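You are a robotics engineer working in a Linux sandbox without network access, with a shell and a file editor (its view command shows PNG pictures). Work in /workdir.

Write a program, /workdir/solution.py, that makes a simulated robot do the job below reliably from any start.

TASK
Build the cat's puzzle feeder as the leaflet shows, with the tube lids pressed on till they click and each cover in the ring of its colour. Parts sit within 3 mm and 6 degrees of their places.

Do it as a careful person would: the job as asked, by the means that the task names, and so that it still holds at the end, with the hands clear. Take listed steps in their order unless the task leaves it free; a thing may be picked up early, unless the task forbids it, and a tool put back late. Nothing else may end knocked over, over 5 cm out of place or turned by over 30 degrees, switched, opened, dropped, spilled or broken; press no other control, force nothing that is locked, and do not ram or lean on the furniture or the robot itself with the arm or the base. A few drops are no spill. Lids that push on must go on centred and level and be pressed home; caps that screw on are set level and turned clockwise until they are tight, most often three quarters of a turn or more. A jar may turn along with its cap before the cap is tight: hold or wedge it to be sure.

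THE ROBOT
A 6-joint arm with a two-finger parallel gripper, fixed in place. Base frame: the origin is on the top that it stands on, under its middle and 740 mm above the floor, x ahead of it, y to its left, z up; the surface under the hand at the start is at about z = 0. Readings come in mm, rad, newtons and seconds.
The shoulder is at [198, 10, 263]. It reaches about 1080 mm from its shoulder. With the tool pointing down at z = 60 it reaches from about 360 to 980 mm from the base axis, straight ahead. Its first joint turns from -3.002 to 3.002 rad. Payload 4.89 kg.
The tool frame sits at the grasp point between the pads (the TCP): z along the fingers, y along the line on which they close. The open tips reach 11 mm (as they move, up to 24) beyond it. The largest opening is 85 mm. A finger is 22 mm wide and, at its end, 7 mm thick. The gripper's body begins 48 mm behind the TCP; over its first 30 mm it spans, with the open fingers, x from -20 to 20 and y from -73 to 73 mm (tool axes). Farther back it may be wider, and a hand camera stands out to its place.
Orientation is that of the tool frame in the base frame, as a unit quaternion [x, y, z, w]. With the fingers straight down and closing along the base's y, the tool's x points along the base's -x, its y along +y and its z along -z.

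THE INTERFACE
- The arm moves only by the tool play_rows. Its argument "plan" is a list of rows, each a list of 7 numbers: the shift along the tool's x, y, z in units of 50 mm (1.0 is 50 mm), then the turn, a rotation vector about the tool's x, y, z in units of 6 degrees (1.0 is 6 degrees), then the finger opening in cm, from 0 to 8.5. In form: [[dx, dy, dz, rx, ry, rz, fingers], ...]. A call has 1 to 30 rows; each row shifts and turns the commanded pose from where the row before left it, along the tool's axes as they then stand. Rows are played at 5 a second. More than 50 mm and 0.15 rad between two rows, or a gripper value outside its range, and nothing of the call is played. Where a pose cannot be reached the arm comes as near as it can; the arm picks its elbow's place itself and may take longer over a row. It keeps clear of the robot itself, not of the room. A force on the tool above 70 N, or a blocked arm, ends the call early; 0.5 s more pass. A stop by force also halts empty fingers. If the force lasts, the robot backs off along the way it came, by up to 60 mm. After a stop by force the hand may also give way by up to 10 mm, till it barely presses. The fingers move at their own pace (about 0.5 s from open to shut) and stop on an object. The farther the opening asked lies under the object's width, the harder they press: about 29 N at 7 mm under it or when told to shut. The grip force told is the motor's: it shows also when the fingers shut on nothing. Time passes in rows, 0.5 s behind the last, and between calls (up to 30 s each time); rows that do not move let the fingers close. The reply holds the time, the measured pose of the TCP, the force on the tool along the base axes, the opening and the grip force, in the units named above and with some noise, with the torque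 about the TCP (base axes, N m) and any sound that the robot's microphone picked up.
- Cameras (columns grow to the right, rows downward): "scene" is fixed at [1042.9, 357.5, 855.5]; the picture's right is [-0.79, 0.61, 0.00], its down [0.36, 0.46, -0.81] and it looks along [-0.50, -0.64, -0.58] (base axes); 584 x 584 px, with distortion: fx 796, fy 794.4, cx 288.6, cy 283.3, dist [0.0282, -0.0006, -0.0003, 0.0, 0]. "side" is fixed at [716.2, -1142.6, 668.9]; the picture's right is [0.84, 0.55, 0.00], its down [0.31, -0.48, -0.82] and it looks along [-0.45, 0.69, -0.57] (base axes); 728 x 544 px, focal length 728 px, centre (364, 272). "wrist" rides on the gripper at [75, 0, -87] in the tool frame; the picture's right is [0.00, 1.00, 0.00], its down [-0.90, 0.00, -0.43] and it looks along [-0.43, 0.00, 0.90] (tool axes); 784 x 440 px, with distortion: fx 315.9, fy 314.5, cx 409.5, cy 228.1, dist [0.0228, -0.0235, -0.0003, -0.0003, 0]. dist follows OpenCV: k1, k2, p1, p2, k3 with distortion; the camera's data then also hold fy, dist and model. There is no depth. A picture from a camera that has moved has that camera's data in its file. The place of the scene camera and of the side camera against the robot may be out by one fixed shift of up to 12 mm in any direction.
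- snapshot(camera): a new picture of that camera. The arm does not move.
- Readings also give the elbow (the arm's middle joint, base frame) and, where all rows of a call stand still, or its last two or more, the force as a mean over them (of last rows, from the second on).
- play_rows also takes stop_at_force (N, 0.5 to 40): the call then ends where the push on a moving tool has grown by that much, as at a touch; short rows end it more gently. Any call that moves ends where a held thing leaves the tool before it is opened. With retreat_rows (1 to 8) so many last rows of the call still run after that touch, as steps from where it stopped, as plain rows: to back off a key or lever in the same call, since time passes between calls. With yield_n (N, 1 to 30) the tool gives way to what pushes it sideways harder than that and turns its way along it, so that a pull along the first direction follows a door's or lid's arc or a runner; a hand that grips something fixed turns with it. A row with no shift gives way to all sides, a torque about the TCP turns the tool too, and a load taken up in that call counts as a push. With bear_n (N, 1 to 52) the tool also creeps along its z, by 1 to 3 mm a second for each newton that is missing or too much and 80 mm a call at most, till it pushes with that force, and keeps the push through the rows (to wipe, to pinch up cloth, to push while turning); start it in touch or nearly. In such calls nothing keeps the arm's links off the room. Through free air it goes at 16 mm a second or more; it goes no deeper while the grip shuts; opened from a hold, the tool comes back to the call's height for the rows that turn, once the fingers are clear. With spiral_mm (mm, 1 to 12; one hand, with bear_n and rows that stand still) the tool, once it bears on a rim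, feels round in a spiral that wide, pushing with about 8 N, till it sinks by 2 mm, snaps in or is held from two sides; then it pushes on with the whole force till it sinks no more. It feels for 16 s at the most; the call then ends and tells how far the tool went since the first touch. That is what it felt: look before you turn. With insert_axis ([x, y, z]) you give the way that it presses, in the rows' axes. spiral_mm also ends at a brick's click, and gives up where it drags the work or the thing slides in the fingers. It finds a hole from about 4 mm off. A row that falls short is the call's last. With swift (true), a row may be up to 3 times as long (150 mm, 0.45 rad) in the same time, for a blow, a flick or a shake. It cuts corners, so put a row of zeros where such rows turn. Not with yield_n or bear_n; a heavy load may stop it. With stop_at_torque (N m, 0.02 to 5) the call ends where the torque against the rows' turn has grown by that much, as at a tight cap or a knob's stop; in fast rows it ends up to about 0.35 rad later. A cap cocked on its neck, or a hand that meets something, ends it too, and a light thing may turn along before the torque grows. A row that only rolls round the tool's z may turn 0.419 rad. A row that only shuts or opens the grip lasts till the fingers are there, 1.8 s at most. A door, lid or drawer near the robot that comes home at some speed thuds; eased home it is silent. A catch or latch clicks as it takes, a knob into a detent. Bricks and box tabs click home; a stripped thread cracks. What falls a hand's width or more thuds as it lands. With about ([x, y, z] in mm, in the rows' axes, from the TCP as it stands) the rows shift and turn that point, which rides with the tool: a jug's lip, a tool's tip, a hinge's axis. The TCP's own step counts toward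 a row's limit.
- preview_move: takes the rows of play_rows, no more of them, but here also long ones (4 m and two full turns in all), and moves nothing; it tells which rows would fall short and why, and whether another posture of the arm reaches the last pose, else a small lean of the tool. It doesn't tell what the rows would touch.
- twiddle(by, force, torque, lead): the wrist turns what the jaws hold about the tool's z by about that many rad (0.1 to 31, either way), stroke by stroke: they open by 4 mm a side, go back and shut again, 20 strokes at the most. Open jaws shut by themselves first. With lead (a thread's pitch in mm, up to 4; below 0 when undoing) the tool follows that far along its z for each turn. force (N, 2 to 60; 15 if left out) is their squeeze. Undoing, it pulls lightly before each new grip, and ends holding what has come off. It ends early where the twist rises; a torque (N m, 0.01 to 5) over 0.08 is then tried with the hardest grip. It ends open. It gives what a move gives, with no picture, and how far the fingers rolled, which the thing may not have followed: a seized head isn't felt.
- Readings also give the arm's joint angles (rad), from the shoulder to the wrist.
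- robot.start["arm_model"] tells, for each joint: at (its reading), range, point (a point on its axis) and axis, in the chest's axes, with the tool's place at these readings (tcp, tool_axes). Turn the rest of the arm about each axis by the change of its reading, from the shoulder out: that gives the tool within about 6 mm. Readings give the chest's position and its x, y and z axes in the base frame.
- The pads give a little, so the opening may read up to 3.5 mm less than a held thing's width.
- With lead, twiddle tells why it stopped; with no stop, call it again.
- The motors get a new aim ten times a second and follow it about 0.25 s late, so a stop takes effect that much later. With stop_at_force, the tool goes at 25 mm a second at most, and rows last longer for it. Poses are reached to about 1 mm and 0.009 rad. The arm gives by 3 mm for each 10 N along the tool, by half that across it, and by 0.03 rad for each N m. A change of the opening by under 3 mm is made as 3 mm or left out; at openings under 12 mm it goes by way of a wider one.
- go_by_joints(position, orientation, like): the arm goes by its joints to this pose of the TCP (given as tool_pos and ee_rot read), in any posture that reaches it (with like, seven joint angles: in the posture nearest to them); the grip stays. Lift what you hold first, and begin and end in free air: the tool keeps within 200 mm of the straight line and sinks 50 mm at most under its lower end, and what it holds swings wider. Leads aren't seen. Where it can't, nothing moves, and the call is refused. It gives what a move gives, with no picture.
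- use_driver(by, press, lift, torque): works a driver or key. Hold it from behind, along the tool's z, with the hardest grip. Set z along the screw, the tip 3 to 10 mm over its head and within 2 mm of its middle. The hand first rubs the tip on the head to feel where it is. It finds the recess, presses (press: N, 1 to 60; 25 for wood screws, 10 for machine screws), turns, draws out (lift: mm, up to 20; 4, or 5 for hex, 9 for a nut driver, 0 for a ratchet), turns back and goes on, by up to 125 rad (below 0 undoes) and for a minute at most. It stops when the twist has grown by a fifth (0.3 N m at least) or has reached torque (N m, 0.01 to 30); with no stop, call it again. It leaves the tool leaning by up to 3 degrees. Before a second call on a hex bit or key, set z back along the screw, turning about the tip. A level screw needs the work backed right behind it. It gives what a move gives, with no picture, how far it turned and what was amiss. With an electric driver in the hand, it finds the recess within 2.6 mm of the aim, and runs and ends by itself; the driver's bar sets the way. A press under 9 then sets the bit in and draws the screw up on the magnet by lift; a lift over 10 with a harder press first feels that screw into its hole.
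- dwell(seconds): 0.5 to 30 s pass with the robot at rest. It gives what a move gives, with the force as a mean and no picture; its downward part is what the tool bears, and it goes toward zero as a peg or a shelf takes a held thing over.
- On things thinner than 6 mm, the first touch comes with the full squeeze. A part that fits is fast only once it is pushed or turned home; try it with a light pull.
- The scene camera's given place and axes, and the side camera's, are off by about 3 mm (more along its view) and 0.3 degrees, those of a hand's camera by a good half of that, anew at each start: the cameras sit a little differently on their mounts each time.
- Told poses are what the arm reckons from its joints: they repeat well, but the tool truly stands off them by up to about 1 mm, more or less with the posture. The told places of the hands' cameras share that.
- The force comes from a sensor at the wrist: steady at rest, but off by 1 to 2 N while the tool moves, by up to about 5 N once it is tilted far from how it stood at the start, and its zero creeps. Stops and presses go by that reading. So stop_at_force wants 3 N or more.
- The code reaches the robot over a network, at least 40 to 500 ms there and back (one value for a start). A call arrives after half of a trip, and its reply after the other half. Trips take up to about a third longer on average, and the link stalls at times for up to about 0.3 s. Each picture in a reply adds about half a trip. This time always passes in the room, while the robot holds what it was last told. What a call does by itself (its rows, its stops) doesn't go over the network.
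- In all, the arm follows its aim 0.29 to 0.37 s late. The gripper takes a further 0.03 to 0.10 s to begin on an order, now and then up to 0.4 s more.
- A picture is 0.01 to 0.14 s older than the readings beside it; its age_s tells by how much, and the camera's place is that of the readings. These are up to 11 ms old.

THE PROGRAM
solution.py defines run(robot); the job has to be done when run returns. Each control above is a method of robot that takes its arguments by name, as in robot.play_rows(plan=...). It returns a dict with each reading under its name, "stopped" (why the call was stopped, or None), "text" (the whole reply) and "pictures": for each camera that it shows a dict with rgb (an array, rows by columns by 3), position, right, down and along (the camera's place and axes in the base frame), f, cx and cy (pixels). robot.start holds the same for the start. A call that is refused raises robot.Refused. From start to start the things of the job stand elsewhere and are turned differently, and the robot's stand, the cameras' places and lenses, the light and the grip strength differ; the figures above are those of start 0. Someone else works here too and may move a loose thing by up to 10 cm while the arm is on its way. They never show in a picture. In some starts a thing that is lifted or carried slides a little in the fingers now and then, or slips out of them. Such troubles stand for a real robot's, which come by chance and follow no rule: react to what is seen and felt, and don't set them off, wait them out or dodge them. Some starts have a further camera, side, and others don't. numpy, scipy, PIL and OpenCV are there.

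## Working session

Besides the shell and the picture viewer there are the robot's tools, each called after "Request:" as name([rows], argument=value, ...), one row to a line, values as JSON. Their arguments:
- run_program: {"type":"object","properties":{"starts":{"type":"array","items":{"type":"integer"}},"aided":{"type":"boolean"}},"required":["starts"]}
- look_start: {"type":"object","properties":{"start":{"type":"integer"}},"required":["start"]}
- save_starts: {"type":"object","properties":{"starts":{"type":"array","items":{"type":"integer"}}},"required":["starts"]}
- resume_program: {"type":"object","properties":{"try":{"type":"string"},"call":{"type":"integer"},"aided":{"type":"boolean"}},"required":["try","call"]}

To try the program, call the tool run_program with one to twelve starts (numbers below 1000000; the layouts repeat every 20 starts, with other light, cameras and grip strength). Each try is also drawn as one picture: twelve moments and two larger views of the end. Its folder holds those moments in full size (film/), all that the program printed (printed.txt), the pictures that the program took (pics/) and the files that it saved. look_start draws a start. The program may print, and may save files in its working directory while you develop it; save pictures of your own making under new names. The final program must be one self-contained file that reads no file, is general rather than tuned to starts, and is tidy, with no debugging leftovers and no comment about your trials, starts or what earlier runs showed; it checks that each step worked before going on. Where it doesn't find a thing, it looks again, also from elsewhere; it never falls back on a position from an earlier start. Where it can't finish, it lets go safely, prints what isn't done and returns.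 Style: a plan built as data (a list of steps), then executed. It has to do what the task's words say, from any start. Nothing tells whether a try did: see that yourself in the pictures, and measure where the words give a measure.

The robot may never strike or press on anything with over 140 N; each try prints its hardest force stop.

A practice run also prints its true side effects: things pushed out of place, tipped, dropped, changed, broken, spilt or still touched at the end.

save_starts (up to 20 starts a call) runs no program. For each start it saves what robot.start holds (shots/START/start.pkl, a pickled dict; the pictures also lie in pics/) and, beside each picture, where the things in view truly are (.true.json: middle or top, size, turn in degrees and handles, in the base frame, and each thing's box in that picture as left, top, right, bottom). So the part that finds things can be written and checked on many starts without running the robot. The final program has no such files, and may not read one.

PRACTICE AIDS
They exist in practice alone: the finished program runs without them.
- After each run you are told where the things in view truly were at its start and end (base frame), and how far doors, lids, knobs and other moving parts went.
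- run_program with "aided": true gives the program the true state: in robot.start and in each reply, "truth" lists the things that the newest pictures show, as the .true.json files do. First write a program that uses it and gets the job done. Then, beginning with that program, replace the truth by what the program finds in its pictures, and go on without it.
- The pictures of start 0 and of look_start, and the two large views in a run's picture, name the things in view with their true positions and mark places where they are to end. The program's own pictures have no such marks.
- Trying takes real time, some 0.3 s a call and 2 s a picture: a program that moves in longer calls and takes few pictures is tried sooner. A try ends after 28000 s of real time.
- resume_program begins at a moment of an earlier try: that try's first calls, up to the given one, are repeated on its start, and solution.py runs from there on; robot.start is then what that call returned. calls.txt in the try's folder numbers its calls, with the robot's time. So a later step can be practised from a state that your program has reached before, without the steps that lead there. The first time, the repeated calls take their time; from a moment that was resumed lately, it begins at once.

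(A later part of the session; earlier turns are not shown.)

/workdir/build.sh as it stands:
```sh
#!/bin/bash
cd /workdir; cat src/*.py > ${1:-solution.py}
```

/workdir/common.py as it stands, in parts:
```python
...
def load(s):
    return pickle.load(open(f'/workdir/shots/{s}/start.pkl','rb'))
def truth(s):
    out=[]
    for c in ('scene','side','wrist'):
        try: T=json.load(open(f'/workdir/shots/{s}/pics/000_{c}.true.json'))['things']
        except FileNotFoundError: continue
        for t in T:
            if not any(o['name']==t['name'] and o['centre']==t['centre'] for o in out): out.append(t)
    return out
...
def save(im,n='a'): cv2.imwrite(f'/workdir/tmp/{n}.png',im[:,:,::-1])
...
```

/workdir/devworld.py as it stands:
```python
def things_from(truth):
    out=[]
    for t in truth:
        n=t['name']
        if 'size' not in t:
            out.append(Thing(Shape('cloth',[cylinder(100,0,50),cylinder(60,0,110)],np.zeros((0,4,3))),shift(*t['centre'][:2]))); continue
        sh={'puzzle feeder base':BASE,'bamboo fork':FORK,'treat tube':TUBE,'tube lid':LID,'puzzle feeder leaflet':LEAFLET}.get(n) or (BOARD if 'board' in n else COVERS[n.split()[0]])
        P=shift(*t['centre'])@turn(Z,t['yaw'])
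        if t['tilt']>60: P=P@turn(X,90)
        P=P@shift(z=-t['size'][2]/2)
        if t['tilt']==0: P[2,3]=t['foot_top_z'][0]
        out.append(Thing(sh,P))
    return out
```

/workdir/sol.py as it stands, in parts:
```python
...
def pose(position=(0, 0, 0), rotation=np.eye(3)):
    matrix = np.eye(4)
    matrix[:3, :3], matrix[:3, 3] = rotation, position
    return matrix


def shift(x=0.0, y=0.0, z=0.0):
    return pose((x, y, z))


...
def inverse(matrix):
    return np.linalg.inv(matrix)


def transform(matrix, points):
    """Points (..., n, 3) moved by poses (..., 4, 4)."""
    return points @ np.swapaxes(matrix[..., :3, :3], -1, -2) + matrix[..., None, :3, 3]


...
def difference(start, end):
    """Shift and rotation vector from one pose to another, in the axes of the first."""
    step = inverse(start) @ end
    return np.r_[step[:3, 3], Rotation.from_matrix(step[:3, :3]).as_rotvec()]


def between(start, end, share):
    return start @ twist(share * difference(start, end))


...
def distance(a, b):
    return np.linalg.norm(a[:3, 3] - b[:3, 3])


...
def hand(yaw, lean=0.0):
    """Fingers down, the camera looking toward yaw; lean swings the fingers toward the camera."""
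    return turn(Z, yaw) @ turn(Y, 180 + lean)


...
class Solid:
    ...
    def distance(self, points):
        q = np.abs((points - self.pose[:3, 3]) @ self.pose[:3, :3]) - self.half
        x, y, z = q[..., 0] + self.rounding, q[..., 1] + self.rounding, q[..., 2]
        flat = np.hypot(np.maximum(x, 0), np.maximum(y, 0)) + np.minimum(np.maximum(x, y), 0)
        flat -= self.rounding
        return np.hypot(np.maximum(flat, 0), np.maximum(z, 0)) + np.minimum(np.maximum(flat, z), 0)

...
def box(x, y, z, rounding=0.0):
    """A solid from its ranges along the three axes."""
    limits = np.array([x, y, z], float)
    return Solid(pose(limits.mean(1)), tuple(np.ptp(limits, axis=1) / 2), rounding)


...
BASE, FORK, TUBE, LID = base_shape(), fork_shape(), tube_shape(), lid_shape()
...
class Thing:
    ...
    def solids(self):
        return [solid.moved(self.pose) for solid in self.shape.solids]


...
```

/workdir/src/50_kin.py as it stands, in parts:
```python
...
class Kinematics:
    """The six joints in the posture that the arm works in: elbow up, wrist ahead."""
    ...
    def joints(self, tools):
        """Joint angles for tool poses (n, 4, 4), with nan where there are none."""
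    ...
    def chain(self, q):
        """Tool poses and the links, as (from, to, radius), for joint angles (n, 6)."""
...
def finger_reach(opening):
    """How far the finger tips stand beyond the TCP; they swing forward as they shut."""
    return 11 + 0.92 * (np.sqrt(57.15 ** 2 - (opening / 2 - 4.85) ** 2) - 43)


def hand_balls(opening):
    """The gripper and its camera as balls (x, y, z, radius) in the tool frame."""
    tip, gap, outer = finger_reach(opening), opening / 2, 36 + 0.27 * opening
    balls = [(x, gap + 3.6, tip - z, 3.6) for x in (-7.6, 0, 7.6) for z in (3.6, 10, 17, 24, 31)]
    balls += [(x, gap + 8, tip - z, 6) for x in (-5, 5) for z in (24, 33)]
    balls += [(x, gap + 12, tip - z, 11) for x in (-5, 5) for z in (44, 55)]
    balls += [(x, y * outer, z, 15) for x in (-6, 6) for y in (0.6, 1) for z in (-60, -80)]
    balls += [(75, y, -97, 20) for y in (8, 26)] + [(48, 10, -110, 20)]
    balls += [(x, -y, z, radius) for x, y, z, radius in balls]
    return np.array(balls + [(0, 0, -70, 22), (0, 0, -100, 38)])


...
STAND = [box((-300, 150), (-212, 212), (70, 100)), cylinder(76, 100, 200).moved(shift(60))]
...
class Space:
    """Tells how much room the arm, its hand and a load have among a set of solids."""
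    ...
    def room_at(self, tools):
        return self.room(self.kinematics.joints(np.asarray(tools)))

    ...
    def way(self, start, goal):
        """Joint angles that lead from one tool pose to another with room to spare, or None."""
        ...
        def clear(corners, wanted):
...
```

View /workdir/tmp/a.png

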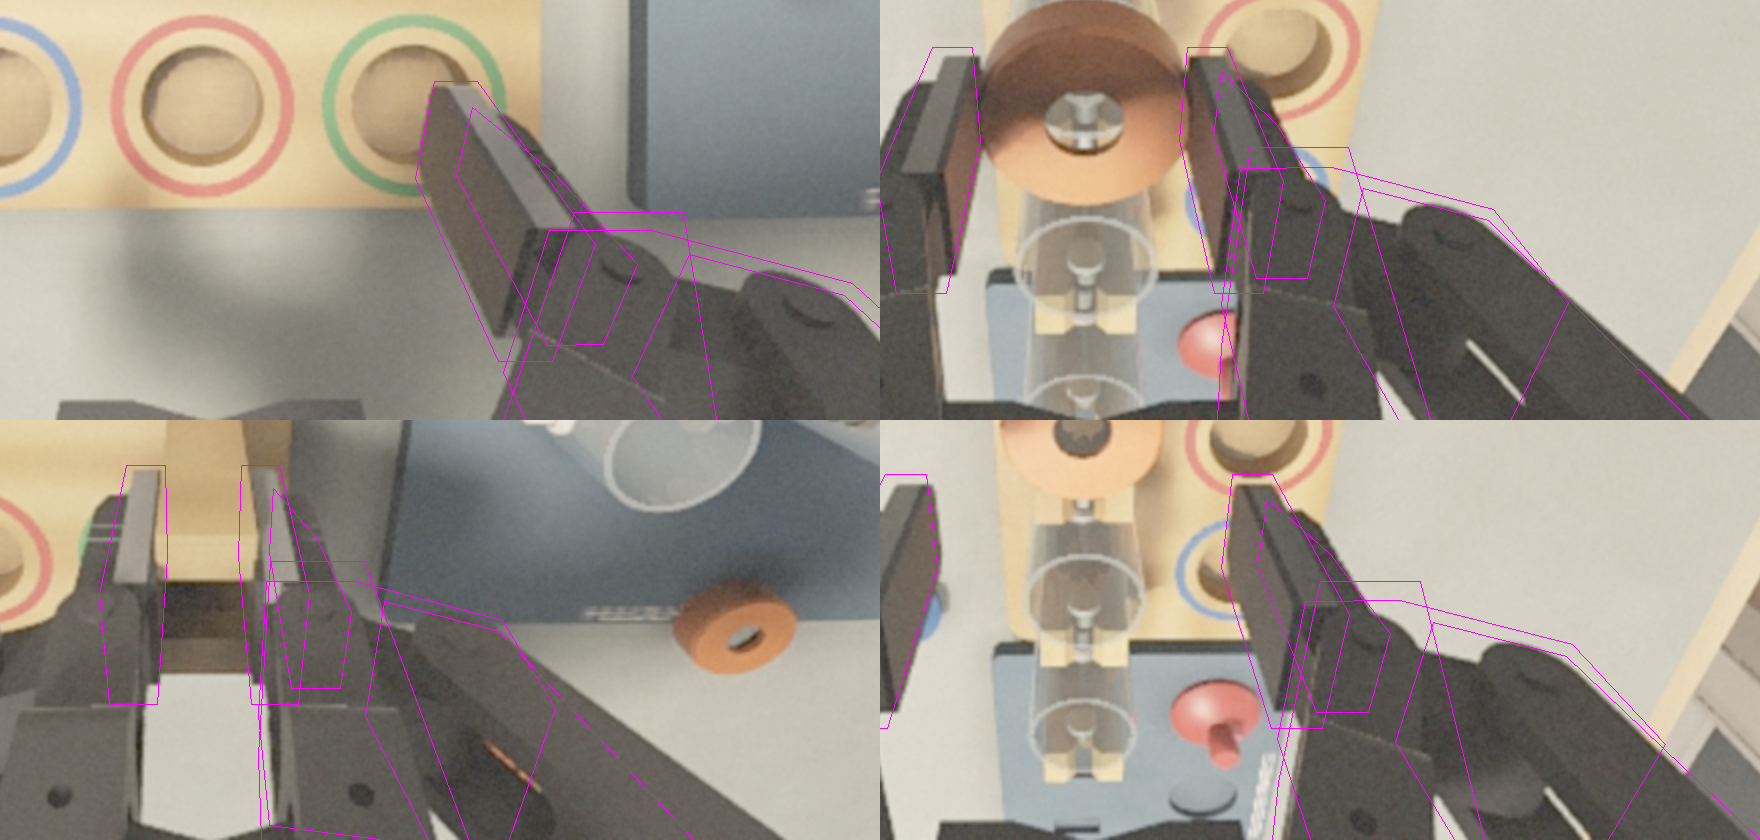

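```bash
cd /workdir; python3 - <<'E'
s=open('src/50_kin.py').read()
s=s.replace("36 + 0.27 * opening","50 + 0.12 * opening")
s=s.replace("    balls += [(x, gap + 8, tip - z, 6) for x in (-5, 5) for z in (24, 33)]\n    balls += [(x, gap + 12, tip - z, 11) for x in (-5, 5) for z in (44, 55)]",
"    balls += [(0, gap + 7.5, tip - z, 7.5) for z in (19, 27, 35)]\n    balls += [(x, gap + y, tip - z, 11) for x in (-6, 6) for y, z in ((9, 46), (23, 52))]")
open('src/50_kin.py','w').write(s)
E
cat > src/30_view.py <<'E'

# ---------------------------------------------------------------- pictures

def finger_hulls(opening):
    """Point sets in the tool frame whose hulls cover the gripper as its camera sees it."""
    tip, gap = finger_reach(opening), opening / 2
    profiles = [(11.5, [(gap - 0.3, tip), (gap + 7.5, tip), (gap - 0.3, tip - 38), (gap + 7.5, tip - 38)]),
                (8, [(gap + 6, tip - 6), (gap + 15, tip - 12), (gap + 17, tip - 40), (gap + 6, tip - 40)]),
                (20, [(gap, tip - 41), (gap + 14, tip - 41), (22, -90), (5, -90)]),
                (12, [(gap, tip - 38), (gap + 32, tip - 44), (70 + 0.1 * opening, -80), (20, -90)]),
                (30, [(0, -64), (40, -64), (0, -90), (40, -90)])]
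    return [np.array([(x, side * y, z) for x in (-half, half) for y, z in profile])
            for half, profile in profiles for side in (-1, 1)]


def sample(image, pixels):
    """Values of an image at pixel places (..., 2), interpolated."""
    flat = np.asarray(pixels, np.float32).reshape(-1, 2)
    grid = np.pad(flat, ((0, -len(flat) % 1024), (0, 0))).reshape(-1, 1024, 2)
    values = cv2.remap(image, grid, None, cv2.INTER_LINEAR)
    return values.reshape(-1, *image.shape[2:])[:len(flat)].reshape(*pixels.shape[:-1], *image.shape[2:])


def camera_pose(picture):
    axes = np.c_[picture["right"], picture["down"], picture["along"]]
    return pose(picture["position"], Rotation.from_matrix(axes).as_matrix())


@dataclass
class Mount:
    """Where the hand camera is told to sit on the tool, and how it truly sits against that."""
    told: np.ndarray
    error: np.ndarray = field(default_factory=pose)


class View:
    """A picture of the hand camera."""

    def __init__(self, picture, mount, opening):
        self.mount, self.told = mount, camera_pose(picture)
        self.focal = np.array([picture["f"], picture.get("fy", picture["f"])])
        self.centre = np.array([picture["cx"], picture["cy"]])
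        self.lens = np.array(picture.get("dist", np.zeros(5)), float)
        self.rgb = np.asarray(picture["rgb"])[..., :3].astype(np.float32)
        self.size = np.array(self.rgb.shape[1::-1])
        self.clear = np.zeros(self.rgb.shape[:2], np.uint8)
        self.clear[3:-3, 3:-3] = 1
        for hull in finger_hulls(opening):
            self.paint(self.clear, transform(self.tool, hull), 0)

    @property
    def camera(self):
        return self.told @ self.mount.error

    @property
    def tool(self):
        return self.told @ inverse(self.mount.told)

    def project(self, points, camera=None):
        """Pixel places of points; those beside or behind the camera land far outside."""
        camera = self.camera if camera is None else camera
        local = (points - camera[:3, 3]) @ camera[:3, :3]
        flat = np.clip(local[..., :2] / np.maximum(local[..., 2:], 1.0), -30, 30)
        x, y = flat[..., 0], flat[..., 1]
        k1, k2, p1, p2, k3 = self.lens
        r2 = np.minimum(x * x + y * y, 2.4)
        scale = 1 + r2 * (k1 + r2 * (k2 + r2 * k3))
        bent = np.stack([x * scale + 2 * p1 * x * y + p2 * (r2 + 2 * x * x),
                         y * scale + 2 * p2 * x * y + p1 * (r2 + 2 * y * y)], -1)
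        return bent * self.focal + self.centre

    def paint(self, mask, points, value):
        """Fills the outline of a convex body into a mask."""
        cv2.fillConvexPoly(mask, cv2.convexHull(np.round(self.project(points)).astype(np.int32)), value)

E
cat > src/60_arm.py <<'E'

# ---------------------------------------------------------------- moving the arm

class Trouble(Exception):
    """A step did not go as meant."""


class Arm:
    """Moves the tool to poses in the base frame."""

    def __init__(self, robot):
        self.robot, self.reading = robot, robot.start
        self.kinematics = Kinematics(robot.start)
        self.aim = self.tool
        self.opening = min(self.width, 85.0)
        self.heard = ""
        self.mount = Mount(inverse(self.tool) @ camera_pose(robot.start["pictures"]["wrist"]))

    @property
    def tool(self):
        return pose(self.reading["tool_pos"], Rotation.from_quat(self.reading["ee_rot"]).as_matrix())

    @property
    def width(self):
        return self.reading["grip_width"]

    def rows(self, poses):
        steps = [difference(a, b) for a, b in zip([self.aim, *poses], poses)]
        return [[*map(float, step[:3] / 50), *map(float, np.degrees(step[3:]) / 6), self.opening / 10]
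                for step in steps]

    def play(self, poses, **options):
        """Plays one row for each pose. Returns why it stopped early, or None."""
        for first in range(0, len(poses), 30):
            batch = poses[first:first + 30]
            self.reading = self.robot.play_rows(plan=self.rows(batch), **options)
            self.heard += str(self.reading.get("heard", ""))
            stopped = self.reading["stopped"]
            self.aim = self.tool if stopped or "bear_n" in options else batch[-1]
            if stopped:
                return stopped
        return None

    def line(self, goal, step=25.0, **options):
        change = difference(self.aim, goal)
        count = int(max(np.linalg.norm(change[:3]) / step, np.linalg.norm(change[3:]) / 0.12)) + 1
        return self.play([between(self.aim, goal, (i + 1) / count) for i in range(count)], **options)

    def travel(self, goal, space):
        """Goes to a pose on a way that keeps clear of everything known."""
        corners = space.way(self.aim, goal)
        if corners is None:
            raise Trouble("no clear way")
        poses = []
        for a, b in zip(corners, corners[1:]):
            fine = self.kinematics.chain(np.linspace(a, b, 400))[0]
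            last = fine[0]
            for tool in fine:
                turned = np.arccos(np.clip((np.sum(last[:3, :3] * tool[:3, :3]) - 1) / 2, -1, 1))
                if distance(last, tool) > 36 or turned > 0.125:
                    poses.append(tool)
                    last = tool
            poses.append(fine[-1])
        stopped = self.play(poses + [goal])
        if stopped:
            raise Trouble(stopped)

    def fingers(self, opening):
        self.opening = float(np.clip(opening, 0, 85))
        self.play([self.aim])

    def look(self):
        return View(self.robot.snapshot(camera="wrist")["pictures"]["wrist"], self.mount, self.width)

E
./build.sh sol.py; cat > cover.py <<'E'
from feas import *
d=common.load(0); k=Kinematics(d); T0=pose(d['tool_pos'],Rotation.from_quat(d['ee_rot']).as_matrix())
pic=d['pictures']['wrist']; mount=Mount(inverse(T0)@camera_pose(pic)); v=View(pic,mount,85)
gx,gy=np.meshgrid(np.arange(90,640,30),np.arange(-1030,60,30)); P=np.c_[gx.ravel(),gy.ravel()]
P=P[~((P[:,0]<165)&(P[:,1]>-760+0)&(P[:,1]<-330))&~((P[:,0]<165)&(P[:,1]>-230))]
walls=[box((-80,170),(-830,-230),(0,150)),box((-80,80),(-830,-230),(0,275)),box((80,680),(-1100,200),(0,140))]
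sp=Space(k,walls,85)
C=[(x,y,z,yaw,lean) for x in range(200,651,50) for y in range(-900,51,50) for z in (270,330,390) for yaw in (-180,-135,-90,-45,0,45) for lean in (-15,0,15)]
T=np.array([pose(c[:3])@hand(*c[3:]) for c in C]); r=np.concatenate([sp.room_at(T[i:i+2000]) for i in range(0,len(T),2000)]); q=k.joints(T)
ok=(r>7)&(q[:,2]>0.45); C=[c for c,o in zip(C,ok) if o]; T=T[ok]; print(len(C))
occ=STAND+[box((-80,40),(-760,-320),(0,265))]
Q=[];D=[]
for t in T:
    cam=t@mount.told; w=np.ones(len(P))
    for z in (0,100):
        p=np.c_[P,np.full(len(P),z)]; uv=v.project(p,cam); w*=sample(cv2.erode(v.clear,np.ones((15,15),np.uint8)).astype(np.float32),uv)
    p=np.c_[P,np.zeros(len(P))]; s=cam[:3,3]-p; dist=np.linalg.norm(s,axis=1); el=s[:,2]/dist
    for f in (.15,.25,.4,.6):
        for o in occ: w*=o.distance(p+s*f)>0
    Q.append(w*np.clip(480/dist,0,1)**2*np.clip(el/.75,0,1)**2); D.append(s[:,:2]/s[:,2:])
Q=np.array(Q); D=np.array(D)
def value(idx):
    w=Q[idx]; n=w.sum(0); m=(w[...,None]*D[idx]).sum(0)/(n[:,None]+1e-6); spread=(w*((D[idx]-m)**2).sum(-1)).sum(0)
    return -(np.exp(-n)+.5*np.exp(-spread/.25)).mean(),n
rng=np.random.default_rng(0)
for K in (8,):
    idx=list(rng.choice(len(C),K))
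    for it in range(4):
        for j in range(K):
            cand=list(rng.choice(len(C),2500))+[idx[j]]
            idx[j]=max(cand,key=lambda c:value(idx[:j]+[c]+idx[j+1:])[0])
    val,n=value(idx); print(K,val,np.percentile(n,[0,2,10,50]),sorted([C[i] for i in idx],key=lambda c:-c[1])); print(P[np.argsort(n)[:10]].tolist())
E
time python3 cover.py
```

```text
8663
8 -0.06772236885437416 [0.63130446 1.70685012 2.13689901 3.16044793] [(450, 50, 390, -90, -15), (250, 50, 390, -90, -15), (200, -200, 390, -45, -15), (600, -350, 390, -180, -15), (500, -600, 390, -180, 0), (500, -650, 390, -180, 0), (200, -750, 330, -45, -15), (200, -800, 390, 0, 0)]
[[630, -1030], [600, -1030], [540, -1030], [570, -1030], [630, -1000], [600, -1000], [510, -1030], [240, -1030], [480, -1030], [450, -1030]]
real	0m18.571s
user	0m18.368s
sys	0m0.284s
```

```bash
cd /workdir; cat > e4.py <<'E'
import pickle
SURVEY = [(450, 40, 390, -90, -15), (290, 10, 390, -90, -15), (230, -230, 390, -45, -15),
          (600, -350, 390, -180, -15), (260, -520, 390, 0, 0), (500, -600, 390, -180, 0),
          (480, -740, 310, -120, -15), (200, -750, 340, -45, -15), (200, -800, 380, 0, 0)]
def run(robot):
    a=Arm(robot); log=[]; truth={}
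    def upd(T):
        for t in T or []: truth[t['name'],tuple(np.round(np.array(t['centre'])/8))]=t
    def snap(tag):
        r=robot.snapshot(camera='wrist'); upd(r.get('truth'))
        log.append(dict(tag=tag,pic=r['pictures']['wrist'],last={k:v for k,v in a.reading.items() if k not in('pictures','truth')}))
    upd(robot.start['truth'])
    a.line(shift(z=max(370-a.aim[2,3],0))@a.aim,step=36)
    walls=[box((-80,170),(-830,-230),(0,150)),box((-80,80),(-830,-230),(0,275)),box((80,680),(-1100,200),(0,140))]
    for s in SURVEY:
        try: a.travel(pose(s[:3])@hand(*s[3:]),Space(a.kinematics,walls,85)); snap('survey')
        except Trouble as e: print('survey',s,e)
    T=[]
    for t in truth.values():
        if not any(u['name']==t['name'] and np.linalg.norm(np.subtract(u['centre'],t['centre']))<5 for u in T): T.append(t)
    things=things_from(T); print(len(things))
    sp=Space(a.kinematics,[x for o in things for x in o.solids()],85)
    rng=np.random.default_rng(int(robot.start['tool_pos'][0]*10)%1000)
    for i in np.argsort([t.pose[1,3] for t in things]):
        t=things[i]
        if not (t.shape.grips or t.shape is BASE): continue
        c=transform(t.pose,t.shape.hull()); c=(c.max(0)+c.min(0))/2+[0,0,25 if t.shape is FORK else 0]
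        prev=None
        for dist in ((210,175) if t.shape is not BASE else (260,230,200,260)):
            C=[]
            for yaw in range(-180,180,15):
                for lean in (-45,-30,-15,0,15,30):
                    H=hand(yaw,lean); cam=H@a.mount.told; H=shift(*(c-cam[:3,3]-dist*cam[:3,2]))@H
                    d=cam[:3,2]; C.append((abs(lean)/15+rng.random()+(0 if prev is None else 6*max(d@prev-0.82,0)/.18),H,d))
            C.sort(key=lambda x:x[0]); room=sp.room_at([x[1] for x in C])
            for (cost,H,d),r in zip(C,room):
                if r>12 and sp.way(a.aim,H) is not None:
                    try: a.travel(H,sp); a.play([a.aim]); snap(int(i)); prev=d
                    except Trouble as e: print('look',t.shape.name,H[:3,3],e)
                    break
            else: print('no view',t.shape.name,c)
    pickle.dump(dict(start={k:v for k,v in robot.start.items() if k!='truth'},truth=T,log=log),open('data.pkl','wb'))
E
cat sol.py devworld.py e4.py > solution.py
```

```text
(no output)
```

Request:
run_program(starts=[17], aided=true)

```text
start 17: the program ran to its end; ended at 388 s after 115 calls; force stops 0; side effects: none; picture: runs/008_start17/film.png
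truly, at the start (base frame, mm): puzzle feeder base middle [316.0, -552.0, 12.0], turned 101.0 degrees; bamboo fork middle [171.0, -875.0, 58.0], turned 72.0 degrees; bamboo fork middle [305.0, -865.0, 64.0], turned 90.0 degrees; bamboo fork middle [305.0, -805.0, 64.0], turned 90.0 degrees; bamboo fork middle [139.0, -931.0, 58.0], turned -119.0 degrees; treat tube middle [325.0, -320.0, 45.0], turned 90.0 degrees; treat tube middle [324.0, -232.0, 45.0], turned 90.0 degrees; treat tube middle [192.0, -252.0, 19.0], turned -131.0 degrees; blue well cover middle [503.0, -767.0, 20.0], turned -109.0 degrees; red well cover middle [389.0, -750.0, 26.0], turned 90.0 degrees; green well cover middle [535.0, -913.0, 20.0], turned 156.0 degrees; tube lid middle [485.0, -416.0, 7.0], turned 145.0 degrees; tube lid middle [400.0, -294.0, 19.0], turned -84.0 degrees; tube lid middle [432.0, -82.0, 13.0], turned 134.0 degrees; puzzle feeder leaflet middle [48.0, -573.0, 133.0], turned 98.0 degrees
truly, at the end (base frame, mm): puzzle feeder base middle [316.0, -552.0, 12.0], turned 101.0 degrees; bamboo fork middle [171.0, -875.0, 58.0], turned 72.0 degrees; bamboo fork middle [305.0, -865.0, 64.0], turned 90.0 degrees; bamboo fork middle [305.0, -805.0, 64.0], turned 90.0 degrees; bamboo fork middle [139.0, -931.0, 58.0], turned -119.0 degrees; treat tube middle [325.0, -320.0, 45.0], turned 90.0 degrees; treat tube middle [324.0, -232.0, 45.0], turned 90.0 degrees; treat tube middle [192.0, -252.0, 19.0], turned -131.0 degrees; blue well cover middle [503.0, -767.0, 20.0], turned -109.0 degrees; red well cover middle [389.0, -750.0, 26.0], turned 90.0 degrees; green well cover middle [535.0, -913.0, 20.0], turned 156.0 degrees; tube lid middle [485.0, -416.0, 7.0], turned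 145.0 degrees; tube lid middle [400.0, -294.0, 19.0], turned -84.0 degrees; tube lid middle [432.0, -82.0, 13.0], turned 134.0 degrees; feeder tube board middle [362.0, -232.0, 6.0], turned 90.0 degrees; teal t-shirt middle [293.0, 29.0, 34.0], its own corners (two of the hem, then the upper outer ends) [[293.0, 98.0, 2.0], [293.0, 41.0, 1.0], [199.0, 0.0, 1.0], [375.0, 88.0, 5.0]], the middle of its top edge [288.0, -62.0, 2.0], 21% lying open
18
```

```bash
cd /workdir; cut -c1-150 runs/008_start17/calls.txt | sed -n '1,6p;30,45p'; python3 -c "
from common import *
d=pickle.load(open('runs/008_start17/data.pkl','rb'))
ims=[l['pic']['rgb'] for l in d['log'][:9]]
save(cv2.resize(np.vstack([np.hstack(ims[i:i+3]) for i in (0,3,6)]),None,fx=.7,fy=.7,interpolation=cv2.INTER_AREA))
"
```

```text
1 1.0 s play_rows
2 7.2 s play_rows
3 7.5 s snapshot
4 10.7 s play_rows
5 11.0 s snapshot
6 14.8 s play_rows
30 95.7 s play_rows
31 96.8 s play_rows
32 97.1 s snapshot
33 105.5 s play_rows
34 106.6 s play_rows
35 107.0 s snapshot
36 116.8 s play_rows
37 118.0 s play_rows
38 118.3 s snapshot
39 126.2 s play_rows
40 127.3 s play_rows
41 127.7 s snapshot
42 135.3 s play_rows
43 136.4 s play_rows
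44 136.7 s snapshot
45 146.3 s play_rows
```

View /workdir/tmp/a.png

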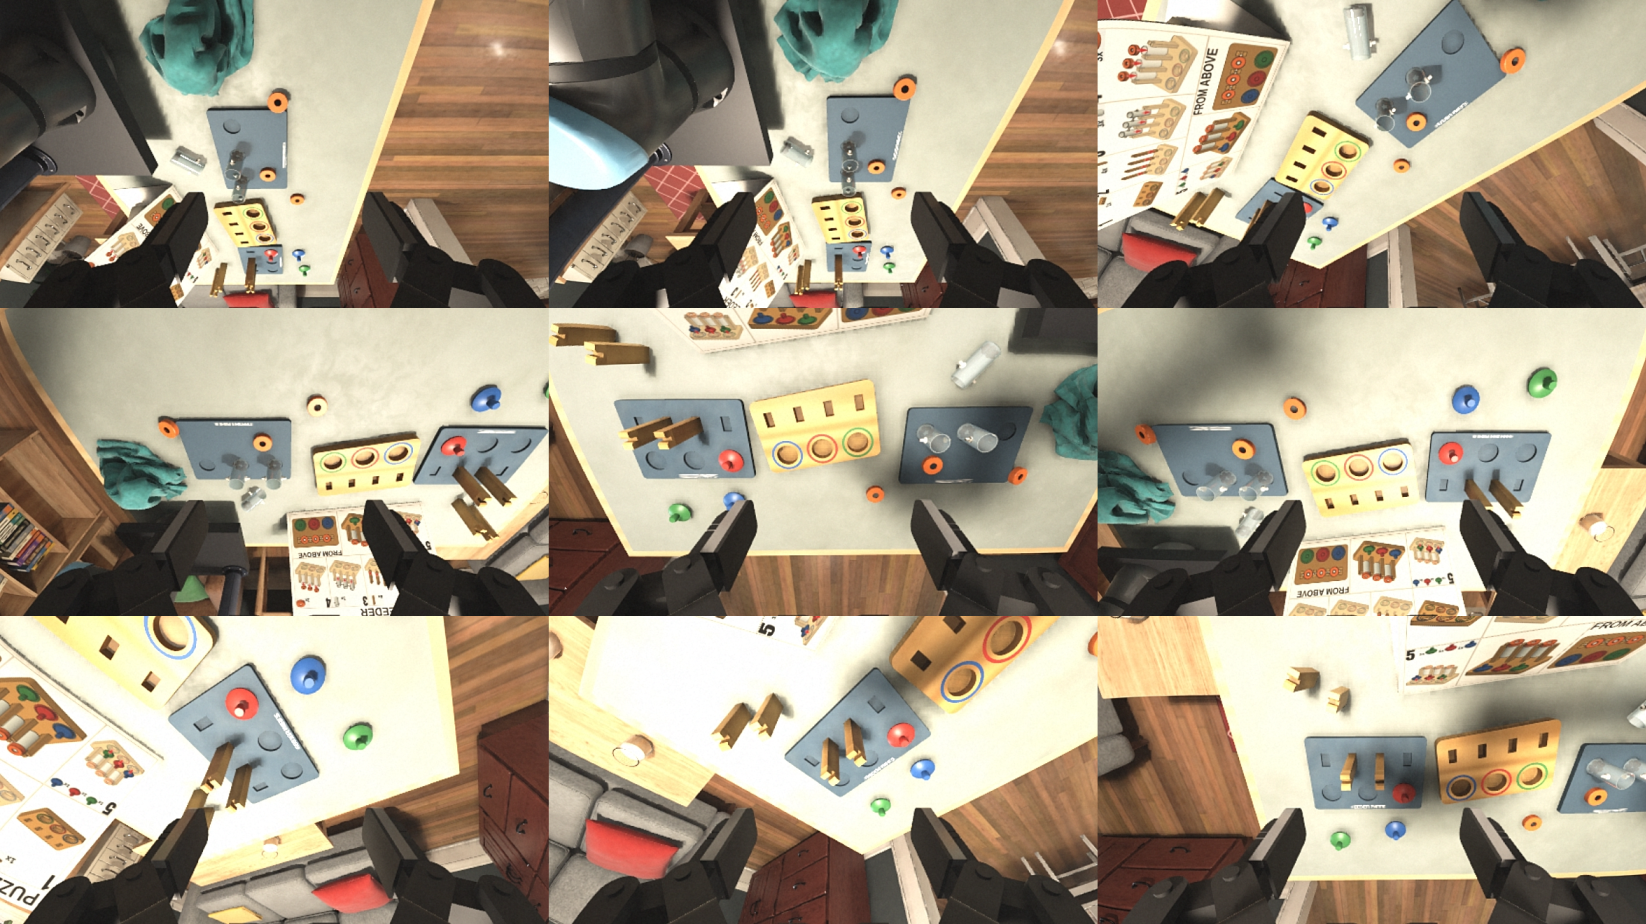

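```bash
cd /workdir; sed -i 's/abs(lean)\/15+rng.random()+/abs(lean)\/15+rng.random()+np.linalg.norm(difference(a.aim,H)[3:])*1.2+/' e4.py; cat sol.py devworld.py e4.py > solution.py
```

```text
(no output)
```

Request:
run_program(starts=[1,2,5,7,9,10,12,13], aided=true)

```text
start 1: the program ran to its end; ended at 340 s after 115 calls; force stops 0; side effects: none; picture: runs/009_start1/film.png
truly, at the start (base frame, mm): puzzle feeder base middle [370.0, -553.0, 12.0], turned 85.0 degrees; bamboo fork middle [209.0, -854.0, 58.0], turned -11.0 degrees; bamboo fork middle [305.0, -865.0, 64.0], turned 90.0 degrees; bamboo fork middle [305.0, -805.0, 64.0], turned 90.0 degrees; bamboo fork middle [580.0, -830.0, 58.0], turned 172.0 degrees; treat tube middle [543.0, -235.0, 39.0], turned -84.0 degrees; treat tube middle [307.0, -265.0, 45.0], turned 90.0 degrees; treat tube middle [205.0, -228.0, 39.0], turned 64.0 degrees; blue well cover middle [389.0, -835.0, 26.0], turned 90.0 degrees; red well cover middle [389.0, -750.0, 26.0], turned 90.0 degrees; green well cover middle [596.0, -696.0, 20.0], turned 60.0 degrees; tube lid middle [383.0, -331.0, 19.0], turned -95.0 degrees; tube lid middle [440.0, -253.0, 17.0], turned -162.0 degrees; tube lid middle [182.0, -141.0, 7.0], turned 159.0 degrees; feeder tube board middle [345.0, -265.0, 6.0], turned 90.0 degrees
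truly, at the end (base frame, mm): puzzle feeder base middle [370.0, -553.0, 12.0], turned 85.0 degrees; bamboo fork middle [209.0, -854.0, 58.0], turned -11.0 degrees; bamboo fork middle [305.0, -865.0, 64.0], turned 90.0 degrees; bamboo fork middle [305.0, -805.0, 64.0], turned 90.0 degrees; bamboo fork middle [580.0, -830.0, 58.0], turned 172.0 degrees; treat tube middle [543.0, -235.0, 39.0], turned -84.0 degrees; treat tube middle [307.0, -265.0, 45.0], turned 90.0 degrees; treat tube middle [205.0, -228.0, 39.0], turned 64.0 degrees; blue well cover middle [389.0, -835.0, 26.0], turned 90.0 degrees; red well cover middle [389.0, -750.0, 26.0], turned 90.0 degrees; green well cover middle [596.0, -696.0, 20.0], turned 60.0 degrees; tube lid middle [383.0, -331.0, 19.0], turned -95.0 degrees; tube lid middle [440.0, -253.0, 17.0], turned -162.0 degrees; tube lid middle [182.0, -141.0, 7.0], turned 159.0 degrees; feeder tube board middle [345.0, -265.0, 6.0], turned 90.0 degrees; teal t-shirt middle [293.0, 29.0, 34.0], its own corners (two of the hem, then the upper outer ends) [[293.0, 98.0, 2.0], [293.0, 41.0, 1.0], [199.0, 0.0, 1.0], [375.0, 88.0, 5.0]], the middle of its top edge [288.0, -62.0, 2.0], 21% lying open
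18

start 2: the program ran to its end; ended at 323 s after 110 calls; force stops 0; side effects: none; picture: runs/009_start2/film.png
truly, at the start (base frame, mm): puzzle feeder base middle [321.0, -598.0, 12.0], turned 91.0 degrees; bamboo fork middle [134.0, -952.0, 58.0], turned 138.0 degrees; bamboo fork middle [305.0, -915.0, 64.0], turned 90.0 degrees; bamboo fork middle [305.0, -855.0, 64.0], turned 90.0 degrees; bamboo fork middle [224.0, -812.0, 58.0], turned -150.0 degrees; treat tube middle [317.0, -381.0, 45.0], turned 91.0 degrees; treat tube middle [316.0, -293.0, 45.0], turned 91.0 degrees; treat tube middle [246.0, -371.0, 39.0], turned 38.0 degrees; blue well cover middle [557.0, -596.0, 20.0], turned -119.0 degrees; red well cover middle [389.0, -800.0, 26.0], turned 90.0 degrees; green well cover middle [608.0, -783.0, 20.0], turned -68.0 degrees; tube lid middle [452.0, -374.0, 16.0], turned -16.0 degrees; tube lid middle [435.0, -296.0, 19.0], turned -20.0 degrees; tube lid middle [323.0, -156.0, 16.0], turned -156.0 degrees; puzzle feeder leaflet middle [42.0, -587.0, 133.0], turned 85.0 degrees; feeder tube board middle [354.0, -292.0, 6.0], turned 91.0 degrees
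truly, at the end (base frame, mm): puzzle feeder base middle [321.0, -598.0, 12.0], turned 91.0 degrees; bamboo fork middle [134.0, -952.0, 58.0], turned 138.0 degrees; bamboo fork middle [305.0, -915.0, 64.0], turned 90.0 degrees; bamboo fork middle [305.0, -855.0, 64.0], turned 90.0 degrees; bamboo fork middle [224.0, -812.0, 58.0], turned -150.0 degrees; treat tube middle [317.0, -381.0, 45.0], turned 91.0 degrees; treat tube middle [316.0, -293.0, 45.0], turned 91.0 degrees; treat tube middle [246.0, -371.0, 39.0], turned 38.0 degrees; blue well cover middle [557.0, -596.0, 20.0], turned -119.0 degrees; red well cover middle [389.0, -800.0, 26.0], turned 90.0 degrees; green well cover middle [608.0, -783.0, 20.0], turned -68.0 degrees; tube lid middle [452.0, -374.0, 16.0], turned -16.0 degrees; tube lid middle [435.0, -296.0, 19.0], turned -20.0 degrees; tube lid middle [323.0, -156.0, 16.0], turned -156.0 degrees; teal t-shirt middle [293.0, -21.0, 34.0], its own corners (two of the hem, then the upper outer ends) [[293.0, 48.0, 2.0], [293.0, -9.0, 1.0], [199.0, -50.0, 1.0], [375.0, 38.0, 5.0]], the middle of its top edge [288.0, -112.0, 2.0], 21% lying open; feeder tube board middle [354.0, -292.0, 6.0], turned 91.0 degrees
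18

start 5: the program ran to its end; ended at 327 s after 113 calls; force stops 0; side effects: none; picture: runs/009_start5/film.png
truly, at the start (base frame, mm): puzzle feeder base middle [345.0, -450.0, 12.0], turned 90.0 degrees; bamboo fork middle [548.0, -511.0, 58.0], turned -133.0 degrees; bamboo fork middle [305.0, -765.0, 64.0], turned 90.0 degrees; bamboo fork middle [305.0, -705.0, 64.0], turned 90.0 degrees; bamboo fork middle [195.0, -405.0, 58.0], turned 103.0 degrees; treat tube middle [307.0, -253.0, 45.0], turned 90.0 degrees; treat tube middle [307.0, -165.0, 45.0], turned 90.0 degrees; treat tube middle [307.0, -77.0, 45.0], turned 90.0 degrees; blue well cover middle [489.0, -709.0, 20.0], turned 42.0 degrees; red well cover middle [389.0, -650.0, 26.0], turned 90.0 degrees; green well cover middle [206.0, -671.0, 20.0], turned -14.0 degrees; tube lid middle [538.0, -154.0, 7.0], turned 90.0 degrees; tube lid middle [527.0, -296.0, 7.0], turned 3.0 degrees; tube lid middle [250.0, -50.0, 15.0], turned 83.0 degrees; puzzle feeder leaflet middle [41.0, -488.0, 133.0], turned 85.0 degrees; feeder tube board middle [345.0, -165.0, 6.0], turned 90.0 degrees
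truly, at the end (base frame, mm): puzzle feeder base middle [345.0, -450.0, 12.0], turned 90.0 degrees; bamboo fork middle [548.0, -511.0, 58.0], turned -133.0 degrees; bamboo fork middle [305.0, -765.0, 64.0], turned 90.0 degrees; bamboo fork middle [305.0, -705.0, 64.0], turned 90.0 degrees; bamboo fork middle [195.0, -405.0, 58.0], turned 103.0 degrees; treat tube middle [307.0, -253.0, 45.0], turned 90.0 degrees; treat tube middle [307.0, -165.0, 45.0], turned 90.0 degrees; treat tube middle [307.0, -77.0, 45.0], turned 90.0 degrees; blue well cover middle [489.0, -709.0, 20.0], turned 42.0 degrees; red well cover middle [389.0, -650.0, 26.0], turned 90.0 degrees; green well cover middle [206.0, -671.0, 20.0], turned -14.0 degrees; tube lid middle [538.0, -154.0, 7.0], turned 90.0 degrees; tube lid middle [527.0, -296.0, 7.0], turned 3.0 degrees; tube lid middle [156.0, -32.0, 7.0], turned 88.0 degrees; feeder tube board middle [345.0, -165.0, 6.0], turned 90.0 degrees; teal t-shirt middle [293.0, 129.0, 34.0], its own corners (two of the hem, then the upper outer ends) [[293.0, 198.0, 2.0], [293.0, 141.0, 1.0], [199.0, 100.0, 1.0], [375.0, 188.0, 5.0]], the middle of its top edge [288.0, 38.0, 2.0], 21% lying open
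18

start 7: the program ran to its end; ended at 311 s after 112 calls; force stops 0; side effects: none; picture: runs/009_start7/film.png
truly, at the start (base frame, mm): puzzle feeder base middle [334.0, -558.0, 12.0], turned 94.0 degrees; bamboo fork middle [182.0, -838.0, 58.0], turned 23.0 degrees; bamboo fork middle [305.0, -865.0, 64.0], turned 90.0 degrees; bamboo fork middle [305.0, -805.0, 64.0], turned 90.0 degrees; bamboo fork middle [213.0, -630.0, 58.0], turned 1.0 degrees; treat tube middle [479.0, -465.0, 39.0], turned 87.0 degrees; treat tube middle [307.0, -265.0, 45.0], turned 90.0 degrees; treat tube middle [190.0, -229.0, 39.0], turned -32.0 degrees; blue well cover middle [476.0, -791.0, 20.0], turned 49.0 degrees; red well cover middle [389.0, -750.0, 26.0], turned 90.0 degrees; green well cover middle [482.0, -626.0, 20.0], turned 43.0 degrees; tube lid middle [315.0, -369.0, 19.0], turned -132.0 degrees; tube lid middle [371.0, -218.0, 19.0], turned 173.0 degrees; tube lid middle [171.0, -69.0, 7.0], turned 41.0 degrees; puzzle feeder leaflet middle [42.0, -530.0, 133.0], turned 82.0 degrees
truly, at the end (base frame, mm): puzzle feeder base middle [334.0, -558.0, 12.0], turned 94.0 degrees; bamboo fork middle [182.0, -838.0, 58.0], turned 23.0 degrees; bamboo fork middle [305.0, -865.0, 64.0], turned 90.0 degrees; bamboo fork middle [305.0, -805.0, 64.0], turned 90.0 degrees; bamboo fork middle [213.0, -630.0, 58.0], turned 1.0 degrees; treat tube middle [479.0, -465.0, 39.0], turned 87.0 degrees; treat tube middle [307.0, -265.0, 45.0], turned 90.0 degrees; treat tube middle [190.0, -229.0, 39.0], turned -32.0 degrees; blue well cover middle [476.0, -791.0, 20.0], turned 49.0 degrees; red well cover middle [389.0, -750.0, 26.0], turned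 90.0 degrees; green well cover middle [482.0, -626.0, 20.0], turned 43.0 degrees; tube lid middle [315.0, -369.0, 19.0], turned -132.0 degrees; tube lid middle [371.0, -218.0, 19.0], turned 173.0 degrees; tube lid middle [171.0, -69.0, 7.0], turned 41.0 degrees; teal t-shirt middle [293.0, 29.0, 34.0], its own corners (two of the hem, then the upper outer ends) [[293.0, 98.0, 2.0], [293.0, 41.0, 1.0], [199.0, 0.0, 1.0], [375.0, 88.0, 5.0]], the middle of its top edge [288.0, -62.0, 2.0], 21% lying open; feeder tube board middle [345.0, -265.0, 6.0], turned 90.0 degrees
18
no view lid [171.  -69.    6.5]

start 9: the program ran to its end; ended at 336 s after 117 calls; force stops 0; side effects: none; picture: runs/009_start9/film.png
truly, at the start (base frame, mm): puzzle feeder base middle [322.0, -454.0, 12.0], turned 86.0 degrees; bamboo fork middle [518.0, -856.0, 58.0], turned -135.0 degrees; bamboo fork middle [305.0, -765.0, 64.0], turned 90.0 degrees; bamboo fork middle [305.0, -705.0, 64.0], turned 90.0 degrees; bamboo fork middle [492.0, -595.0, 58.0], turned -46.0 degrees; treat tube middle [545.0, -297.0, 39.0], turned -68.0 degrees; treat tube middle [312.0, -145.0, 45.0], turned 85.0 degrees; treat tube middle [236.0, -165.0, 39.0], turned -10.0 degrees; blue well cover middle [331.0, -937.0, 20.0], turned 92.0 degrees; red well cover middle [389.0, -650.0, 26.0], turned 90.0 degrees; green well cover middle [176.0, -654.0, 20.0], turned -178.0 degrees; tube lid middle [332.0, -257.0, 19.0], turned -155.0 degrees; tube lid middle [409.0, -212.0, 19.0], turned -108.0 degrees; tube lid middle [377.0, -11.0, 15.0], turned 133.0 degrees; puzzle feeder leaflet middle [23.0, -446.0, 133.0], turned 91.0 degrees; feeder fork board middle [345.0, -735.0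, 6.0], turned 90.0 degrees
truly, at the end (base frame, mm): puzzle feeder base middle [322.0, -454.0, 12.0], turned 86.0 degrees; bamboo fork middle [518.0, -856.0, 58.0], turned -135.0 degrees; bamboo fork middle [305.0, -765.0, 64.0], turned 90.0 degrees; bamboo fork middle [305.0, -705.0, 64.0], turned 90.0 degrees; bamboo fork middle [492.0, -595.0, 58.0], turned -46.0 degrees; treat tube middle [545.0, -297.0, 39.0], turned -68.0 degrees; treat tube middle [312.0, -145.0, 45.0], turned 85.0 degrees; treat tube middle [236.0, -165.0, 39.0], turned -10.0 degrees; blue well cover middle [331.0, -937.0, 20.0], turned 92.0 degrees; red well cover middle [389.0, -650.0, 26.0], turned 90.0 degrees; green well cover middle [176.0, -654.0, 20.0], turned -178.0 degrees; tube lid middle [332.0, -257.0, 19.0], turned -155.0 degrees; tube lid middle [409.0, -212.0, 19.0], turned -108.0 degrees; tube lid middle [377.0, -11.0, 15.0], turned 133.0 degrees; puzzle feeder leaflet middle [23.0, -446.0, 133.0], turned 91.0 degrees; feeder tube board middle [350.0, -149.0, 6.0], turned 85.0 degrees
18

start 10: the program ran to its end; ended at 330 s after 114 calls; force stops 0; side effects: none; picture: runs/009_start10/film.png
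truly, at the start (base frame, mm): puzzle feeder base middle [345.0, -550.0, 12.0], turned 90.0 degrees; bamboo fork middle [175.0, -691.0, 58.0], turned -14.0 degrees; bamboo fork middle [319.0, -865.0, 64.0], turned 87.0 degrees; bamboo fork middle [321.0, -805.0, 64.0], turned 87.0 degrees; bamboo fork middle [484.0, -660.0, 58.0], turned -93.0 degrees; treat tube middle [307.0, -353.0, 45.0], turned 90.0 degrees; treat tube middle [307.0, -265.0, 45.0], turned 90.0 degrees; treat tube middle [136.0, -271.0, 39.0], turned 115.0 degrees; blue well cover middle [195.0, -822.0, 20.0], turned -97.0 degrees; red well cover middle [408.0, -754.0, 26.0], turned 87.0 degrees; green well cover middle [140.0, -975.0, 20.0], turned 37.0 degrees; tube lid middle [494.0, -312.0, 7.0], turned 92.0 degrees; tube lid middle [369.0, -371.0, 19.0], turned -36.0 degrees; tube lid middle [361.0, -143.0, 19.0], turned 119.0 degrees; feeder tube board middle [345.0, -265.0, 6.0], turned 90.0 degrees
truly, at the end (base frame, mm): puzzle feeder base middle [345.0, -550.0, 12.0], turned 90.0 degrees; bamboo fork middle [175.0, -691.0, 58.0], turned -14.0 degrees; bamboo fork middle [319.0, -865.0, 64.0], turned 87.0 degrees; bamboo fork middle [321.0, -805.0, 64.0], turned 87.0 degrees; bamboo fork middle [484.0, -660.0, 58.0], turned -93.0 degrees; treat tube middle [307.0, -353.0, 45.0], turned 90.0 degrees; treat tube middle [307.0, -265.0, 45.0], turned 90.0 degrees; treat tube middle [136.0, -271.0, 39.0], turned 115.0 degrees; blue well cover middle [195.0, -822.0, 20.0], turned -97.0 degrees; red well cover middle [408.0, -754.0, 26.0], turned 87.0 degrees; green well cover middle [140.0, -975.0, 20.0], turned 37.0 degrees; tube lid middle [494.0, -312.0, 7.0], turned 92.0 degrees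; tube lid middle [369.0, -371.0, 19.0], turned -36.0 degrees; tube lid middle [361.0, -143.0, 19.0], turned 119.0 degrees; feeder tube board middle [345.0, -265.0, 6.0], turned 90.0 degrees; teal t-shirt middle [293.0, 29.0, 34.0], its own corners (two of the hem, then the upper outer ends) [[293.0, 98.0, 2.0], [293.0, 41.0, 1.0], [199.0, 0.0, 1.0], [375.0, 88.0, 5.0]], the middle of its top edge [288.0, -62.0, 2.0], 21% lying open
18

start 12: the program ran to its end; ended at 341 s after 113 calls; force stops 0; side effects: none; picture: runs/009_start12/film.png
truly, at the start (base frame, mm): puzzle feeder base middle [360.0, -492.0, 12.0], turned 90.0 degrees; bamboo fork middle [179.0, -610.0, 58.0], turned -133.0 degrees; bamboo fork middle [305.0, -815.0, 64.0], turned 90.0 degrees; bamboo fork middle [305.0, -755.0, 64.0], turned 90.0 degrees; bamboo fork middle [246.0, -607.0, 58.0], turned -29.0 degrees; treat tube middle [328.0, -272.0, 45.0], turned 91.0 degrees; treat tube middle [326.0, -184.0, 45.0], turned 91.0 degrees; treat tube middle [213.0, -349.0, 39.0], turned 73.0 degrees; blue well cover middle [112.0, -805.0, 20.0], turned 56.0 degrees; red well cover middle [389.0, -700.0, 26.0], turned 90.0 degrees; green well cover middle [277.0, -984.0, 20.0], turned -126.0 degrees; tube lid middle [411.0, -195.0, 19.0], turned -125.0 degrees; tube lid middle [530.0, -360.0, 7.0], turned -154.0 degrees; tube lid middle [199.0, -44.0, 7.0], turned -172.0 degrees; puzzle feeder leaflet middle [31.0, -530.0, 133.0], turned 93.0 degrees
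truly, at the end (base frame, mm): puzzle feeder base middle [360.0, -492.0, 12.0], turned 90.0 degrees; bamboo fork middle [179.0, -610.0, 58.0], turned -133.0 degrees; bamboo fork middle [305.0, -815.0, 64.0], turned 90.0 degrees; bamboo fork middle [305.0, -755.0, 64.0], turned 90.0 degrees; bamboo fork middle [246.0, -607.0, 58.0], turned -29.0 degrees; treat tube middle [328.0, -272.0, 45.0], turned 91.0 degrees; treat tube middle [326.0, -184.0, 45.0], turned 91.0 degrees; treat tube middle [213.0, -349.0, 39.0], turned 73.0 degrees; blue well cover middle [112.0, -805.0, 20.0], turned 56.0 degrees; red well cover middle [389.0, -700.0, 26.0], turned 90.0 degrees; green well cover middle [277.0, -984.0, 20.0], turned -126.0 degrees; tube lid middle [411.0, -195.0, 19.0], turned -125.0 degrees; tube lid middle [530.0, -360.0, 7.0], turned -154.0 degrees; tube lid middle [199.0, -44.0, 7.0], turned -172.0 degrees; feeder tube board middle [364.0, -183.0, 6.0], turned 91.0 degrees; teal t-shirt middle [293.0, 79.0, 34.0], its own corners (two of the hem, then the upper outer ends) [[293.0, 148.0, 2.0], [293.0, 91.0, 1.0], [199.0, 50.0, 1.0], [375.0, 138.0, 5.0]], the middle of its top edge [288.0, -12.0, 2.0], 21% lying open
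18

start 13: the program ran to its end; ended at 326 s after 110 calls; force stops 0; side effects: none; picture: runs/009_start13/film.png
truly, at the start (base frame, mm): puzzle feeder base middle [345.0, -500.0, 12.0], turned 90.0 degrees; bamboo fork middle [214.0, -543.0, 58.0], turned -111.0 degrees; bamboo fork middle [305.0, -815.0, 64.0], turned 90.0 degrees; bamboo fork middle [305.0, -755.0, 64.0], turned 90.0 degrees; bamboo fork middle [483.0, -884.0, 58.0], turned -141.0 degrees; treat tube middle [478.0, -385.0, 39.0], turned -106.0 degrees; treat tube middle [307.0, -215.0, 45.0], turned 90.0 degrees; treat tube middle [307.0, -127.0, 45.0], turned 90.0 degrees; blue well cover middle [231.0, -917.0, 22.0], turned 136.0 degrees; red well cover middle [389.0, -700.0, 26.0], turned 90.0 degrees; green well cover middle [543.0, -560.0, 20.0], turned 141.0 degrees; tube lid middle [489.0, -267.0, 7.0], turned -57.0 degrees; tube lid middle [441.0, -179.0, 16.0], turned 128.0 degrees; tube lid middle [172.0, -180.0, 7.0], turned -24.0 degrees; puzzle feeder leaflet middle [42.0, -483.0, 133.0], turned 85.0 degrees; feeder tube board middle [345.0, -215.0, 6.0], turned 90.0 degrees
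truly, at the end (base frame, mm): puzzle feeder base middle [345.0, -500.0, 12.0], turned 90.0 degrees; bamboo fork middle [214.0, -543.0, 58.0], turned -111.0 degrees; bamboo fork middle [305.0, -815.0, 64.0], turned 90.0 degrees; bamboo fork middle [305.0, -755.0, 64.0], turned 90.0 degrees; bamboo fork middle [483.0, -884.0, 58.0], turned -141.0 degrees; treat tube middle [478.0, -385.0, 39.0], turned -106.0 degrees; treat tube middle [307.0, -215.0, 45.0], turned 90.0 degrees; treat tube middle [307.0, -127.0, 45.0], turned 90.0 degrees; blue well cover middle [231.0, -917.0, 22.0], turned 136.0 degrees; red well cover middle [389.0, -700.0, 26.0], turned 90.0 degrees; green well cover middle [543.0, -560.0, 20.0], turned 141.0 degrees; tube lid middle [489.0, -267.0, 7.0], turned -57.0 degrees; tube lid middle [441.0, -179.0, 16.0], turned 128.0 degrees; tube lid middle [172.0, -180.0, 7.0], turned -24.0 degrees; feeder tube board middle [345.0, -215.0, 6.0], turned 90.0 degrees; teal t-shirt middle [293.0, 79.0, 34.0], its own corners (two of the hem, then the upper outer ends) [[293.0, 148.0, 2.0], [293.0, 91.0, 1.0], [199.0, 50.0, 1.0], [375.0, 138.0, 5.0]], the middle of its top edge [288.0, -12.0, 2.0], 21% lying open
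18
```

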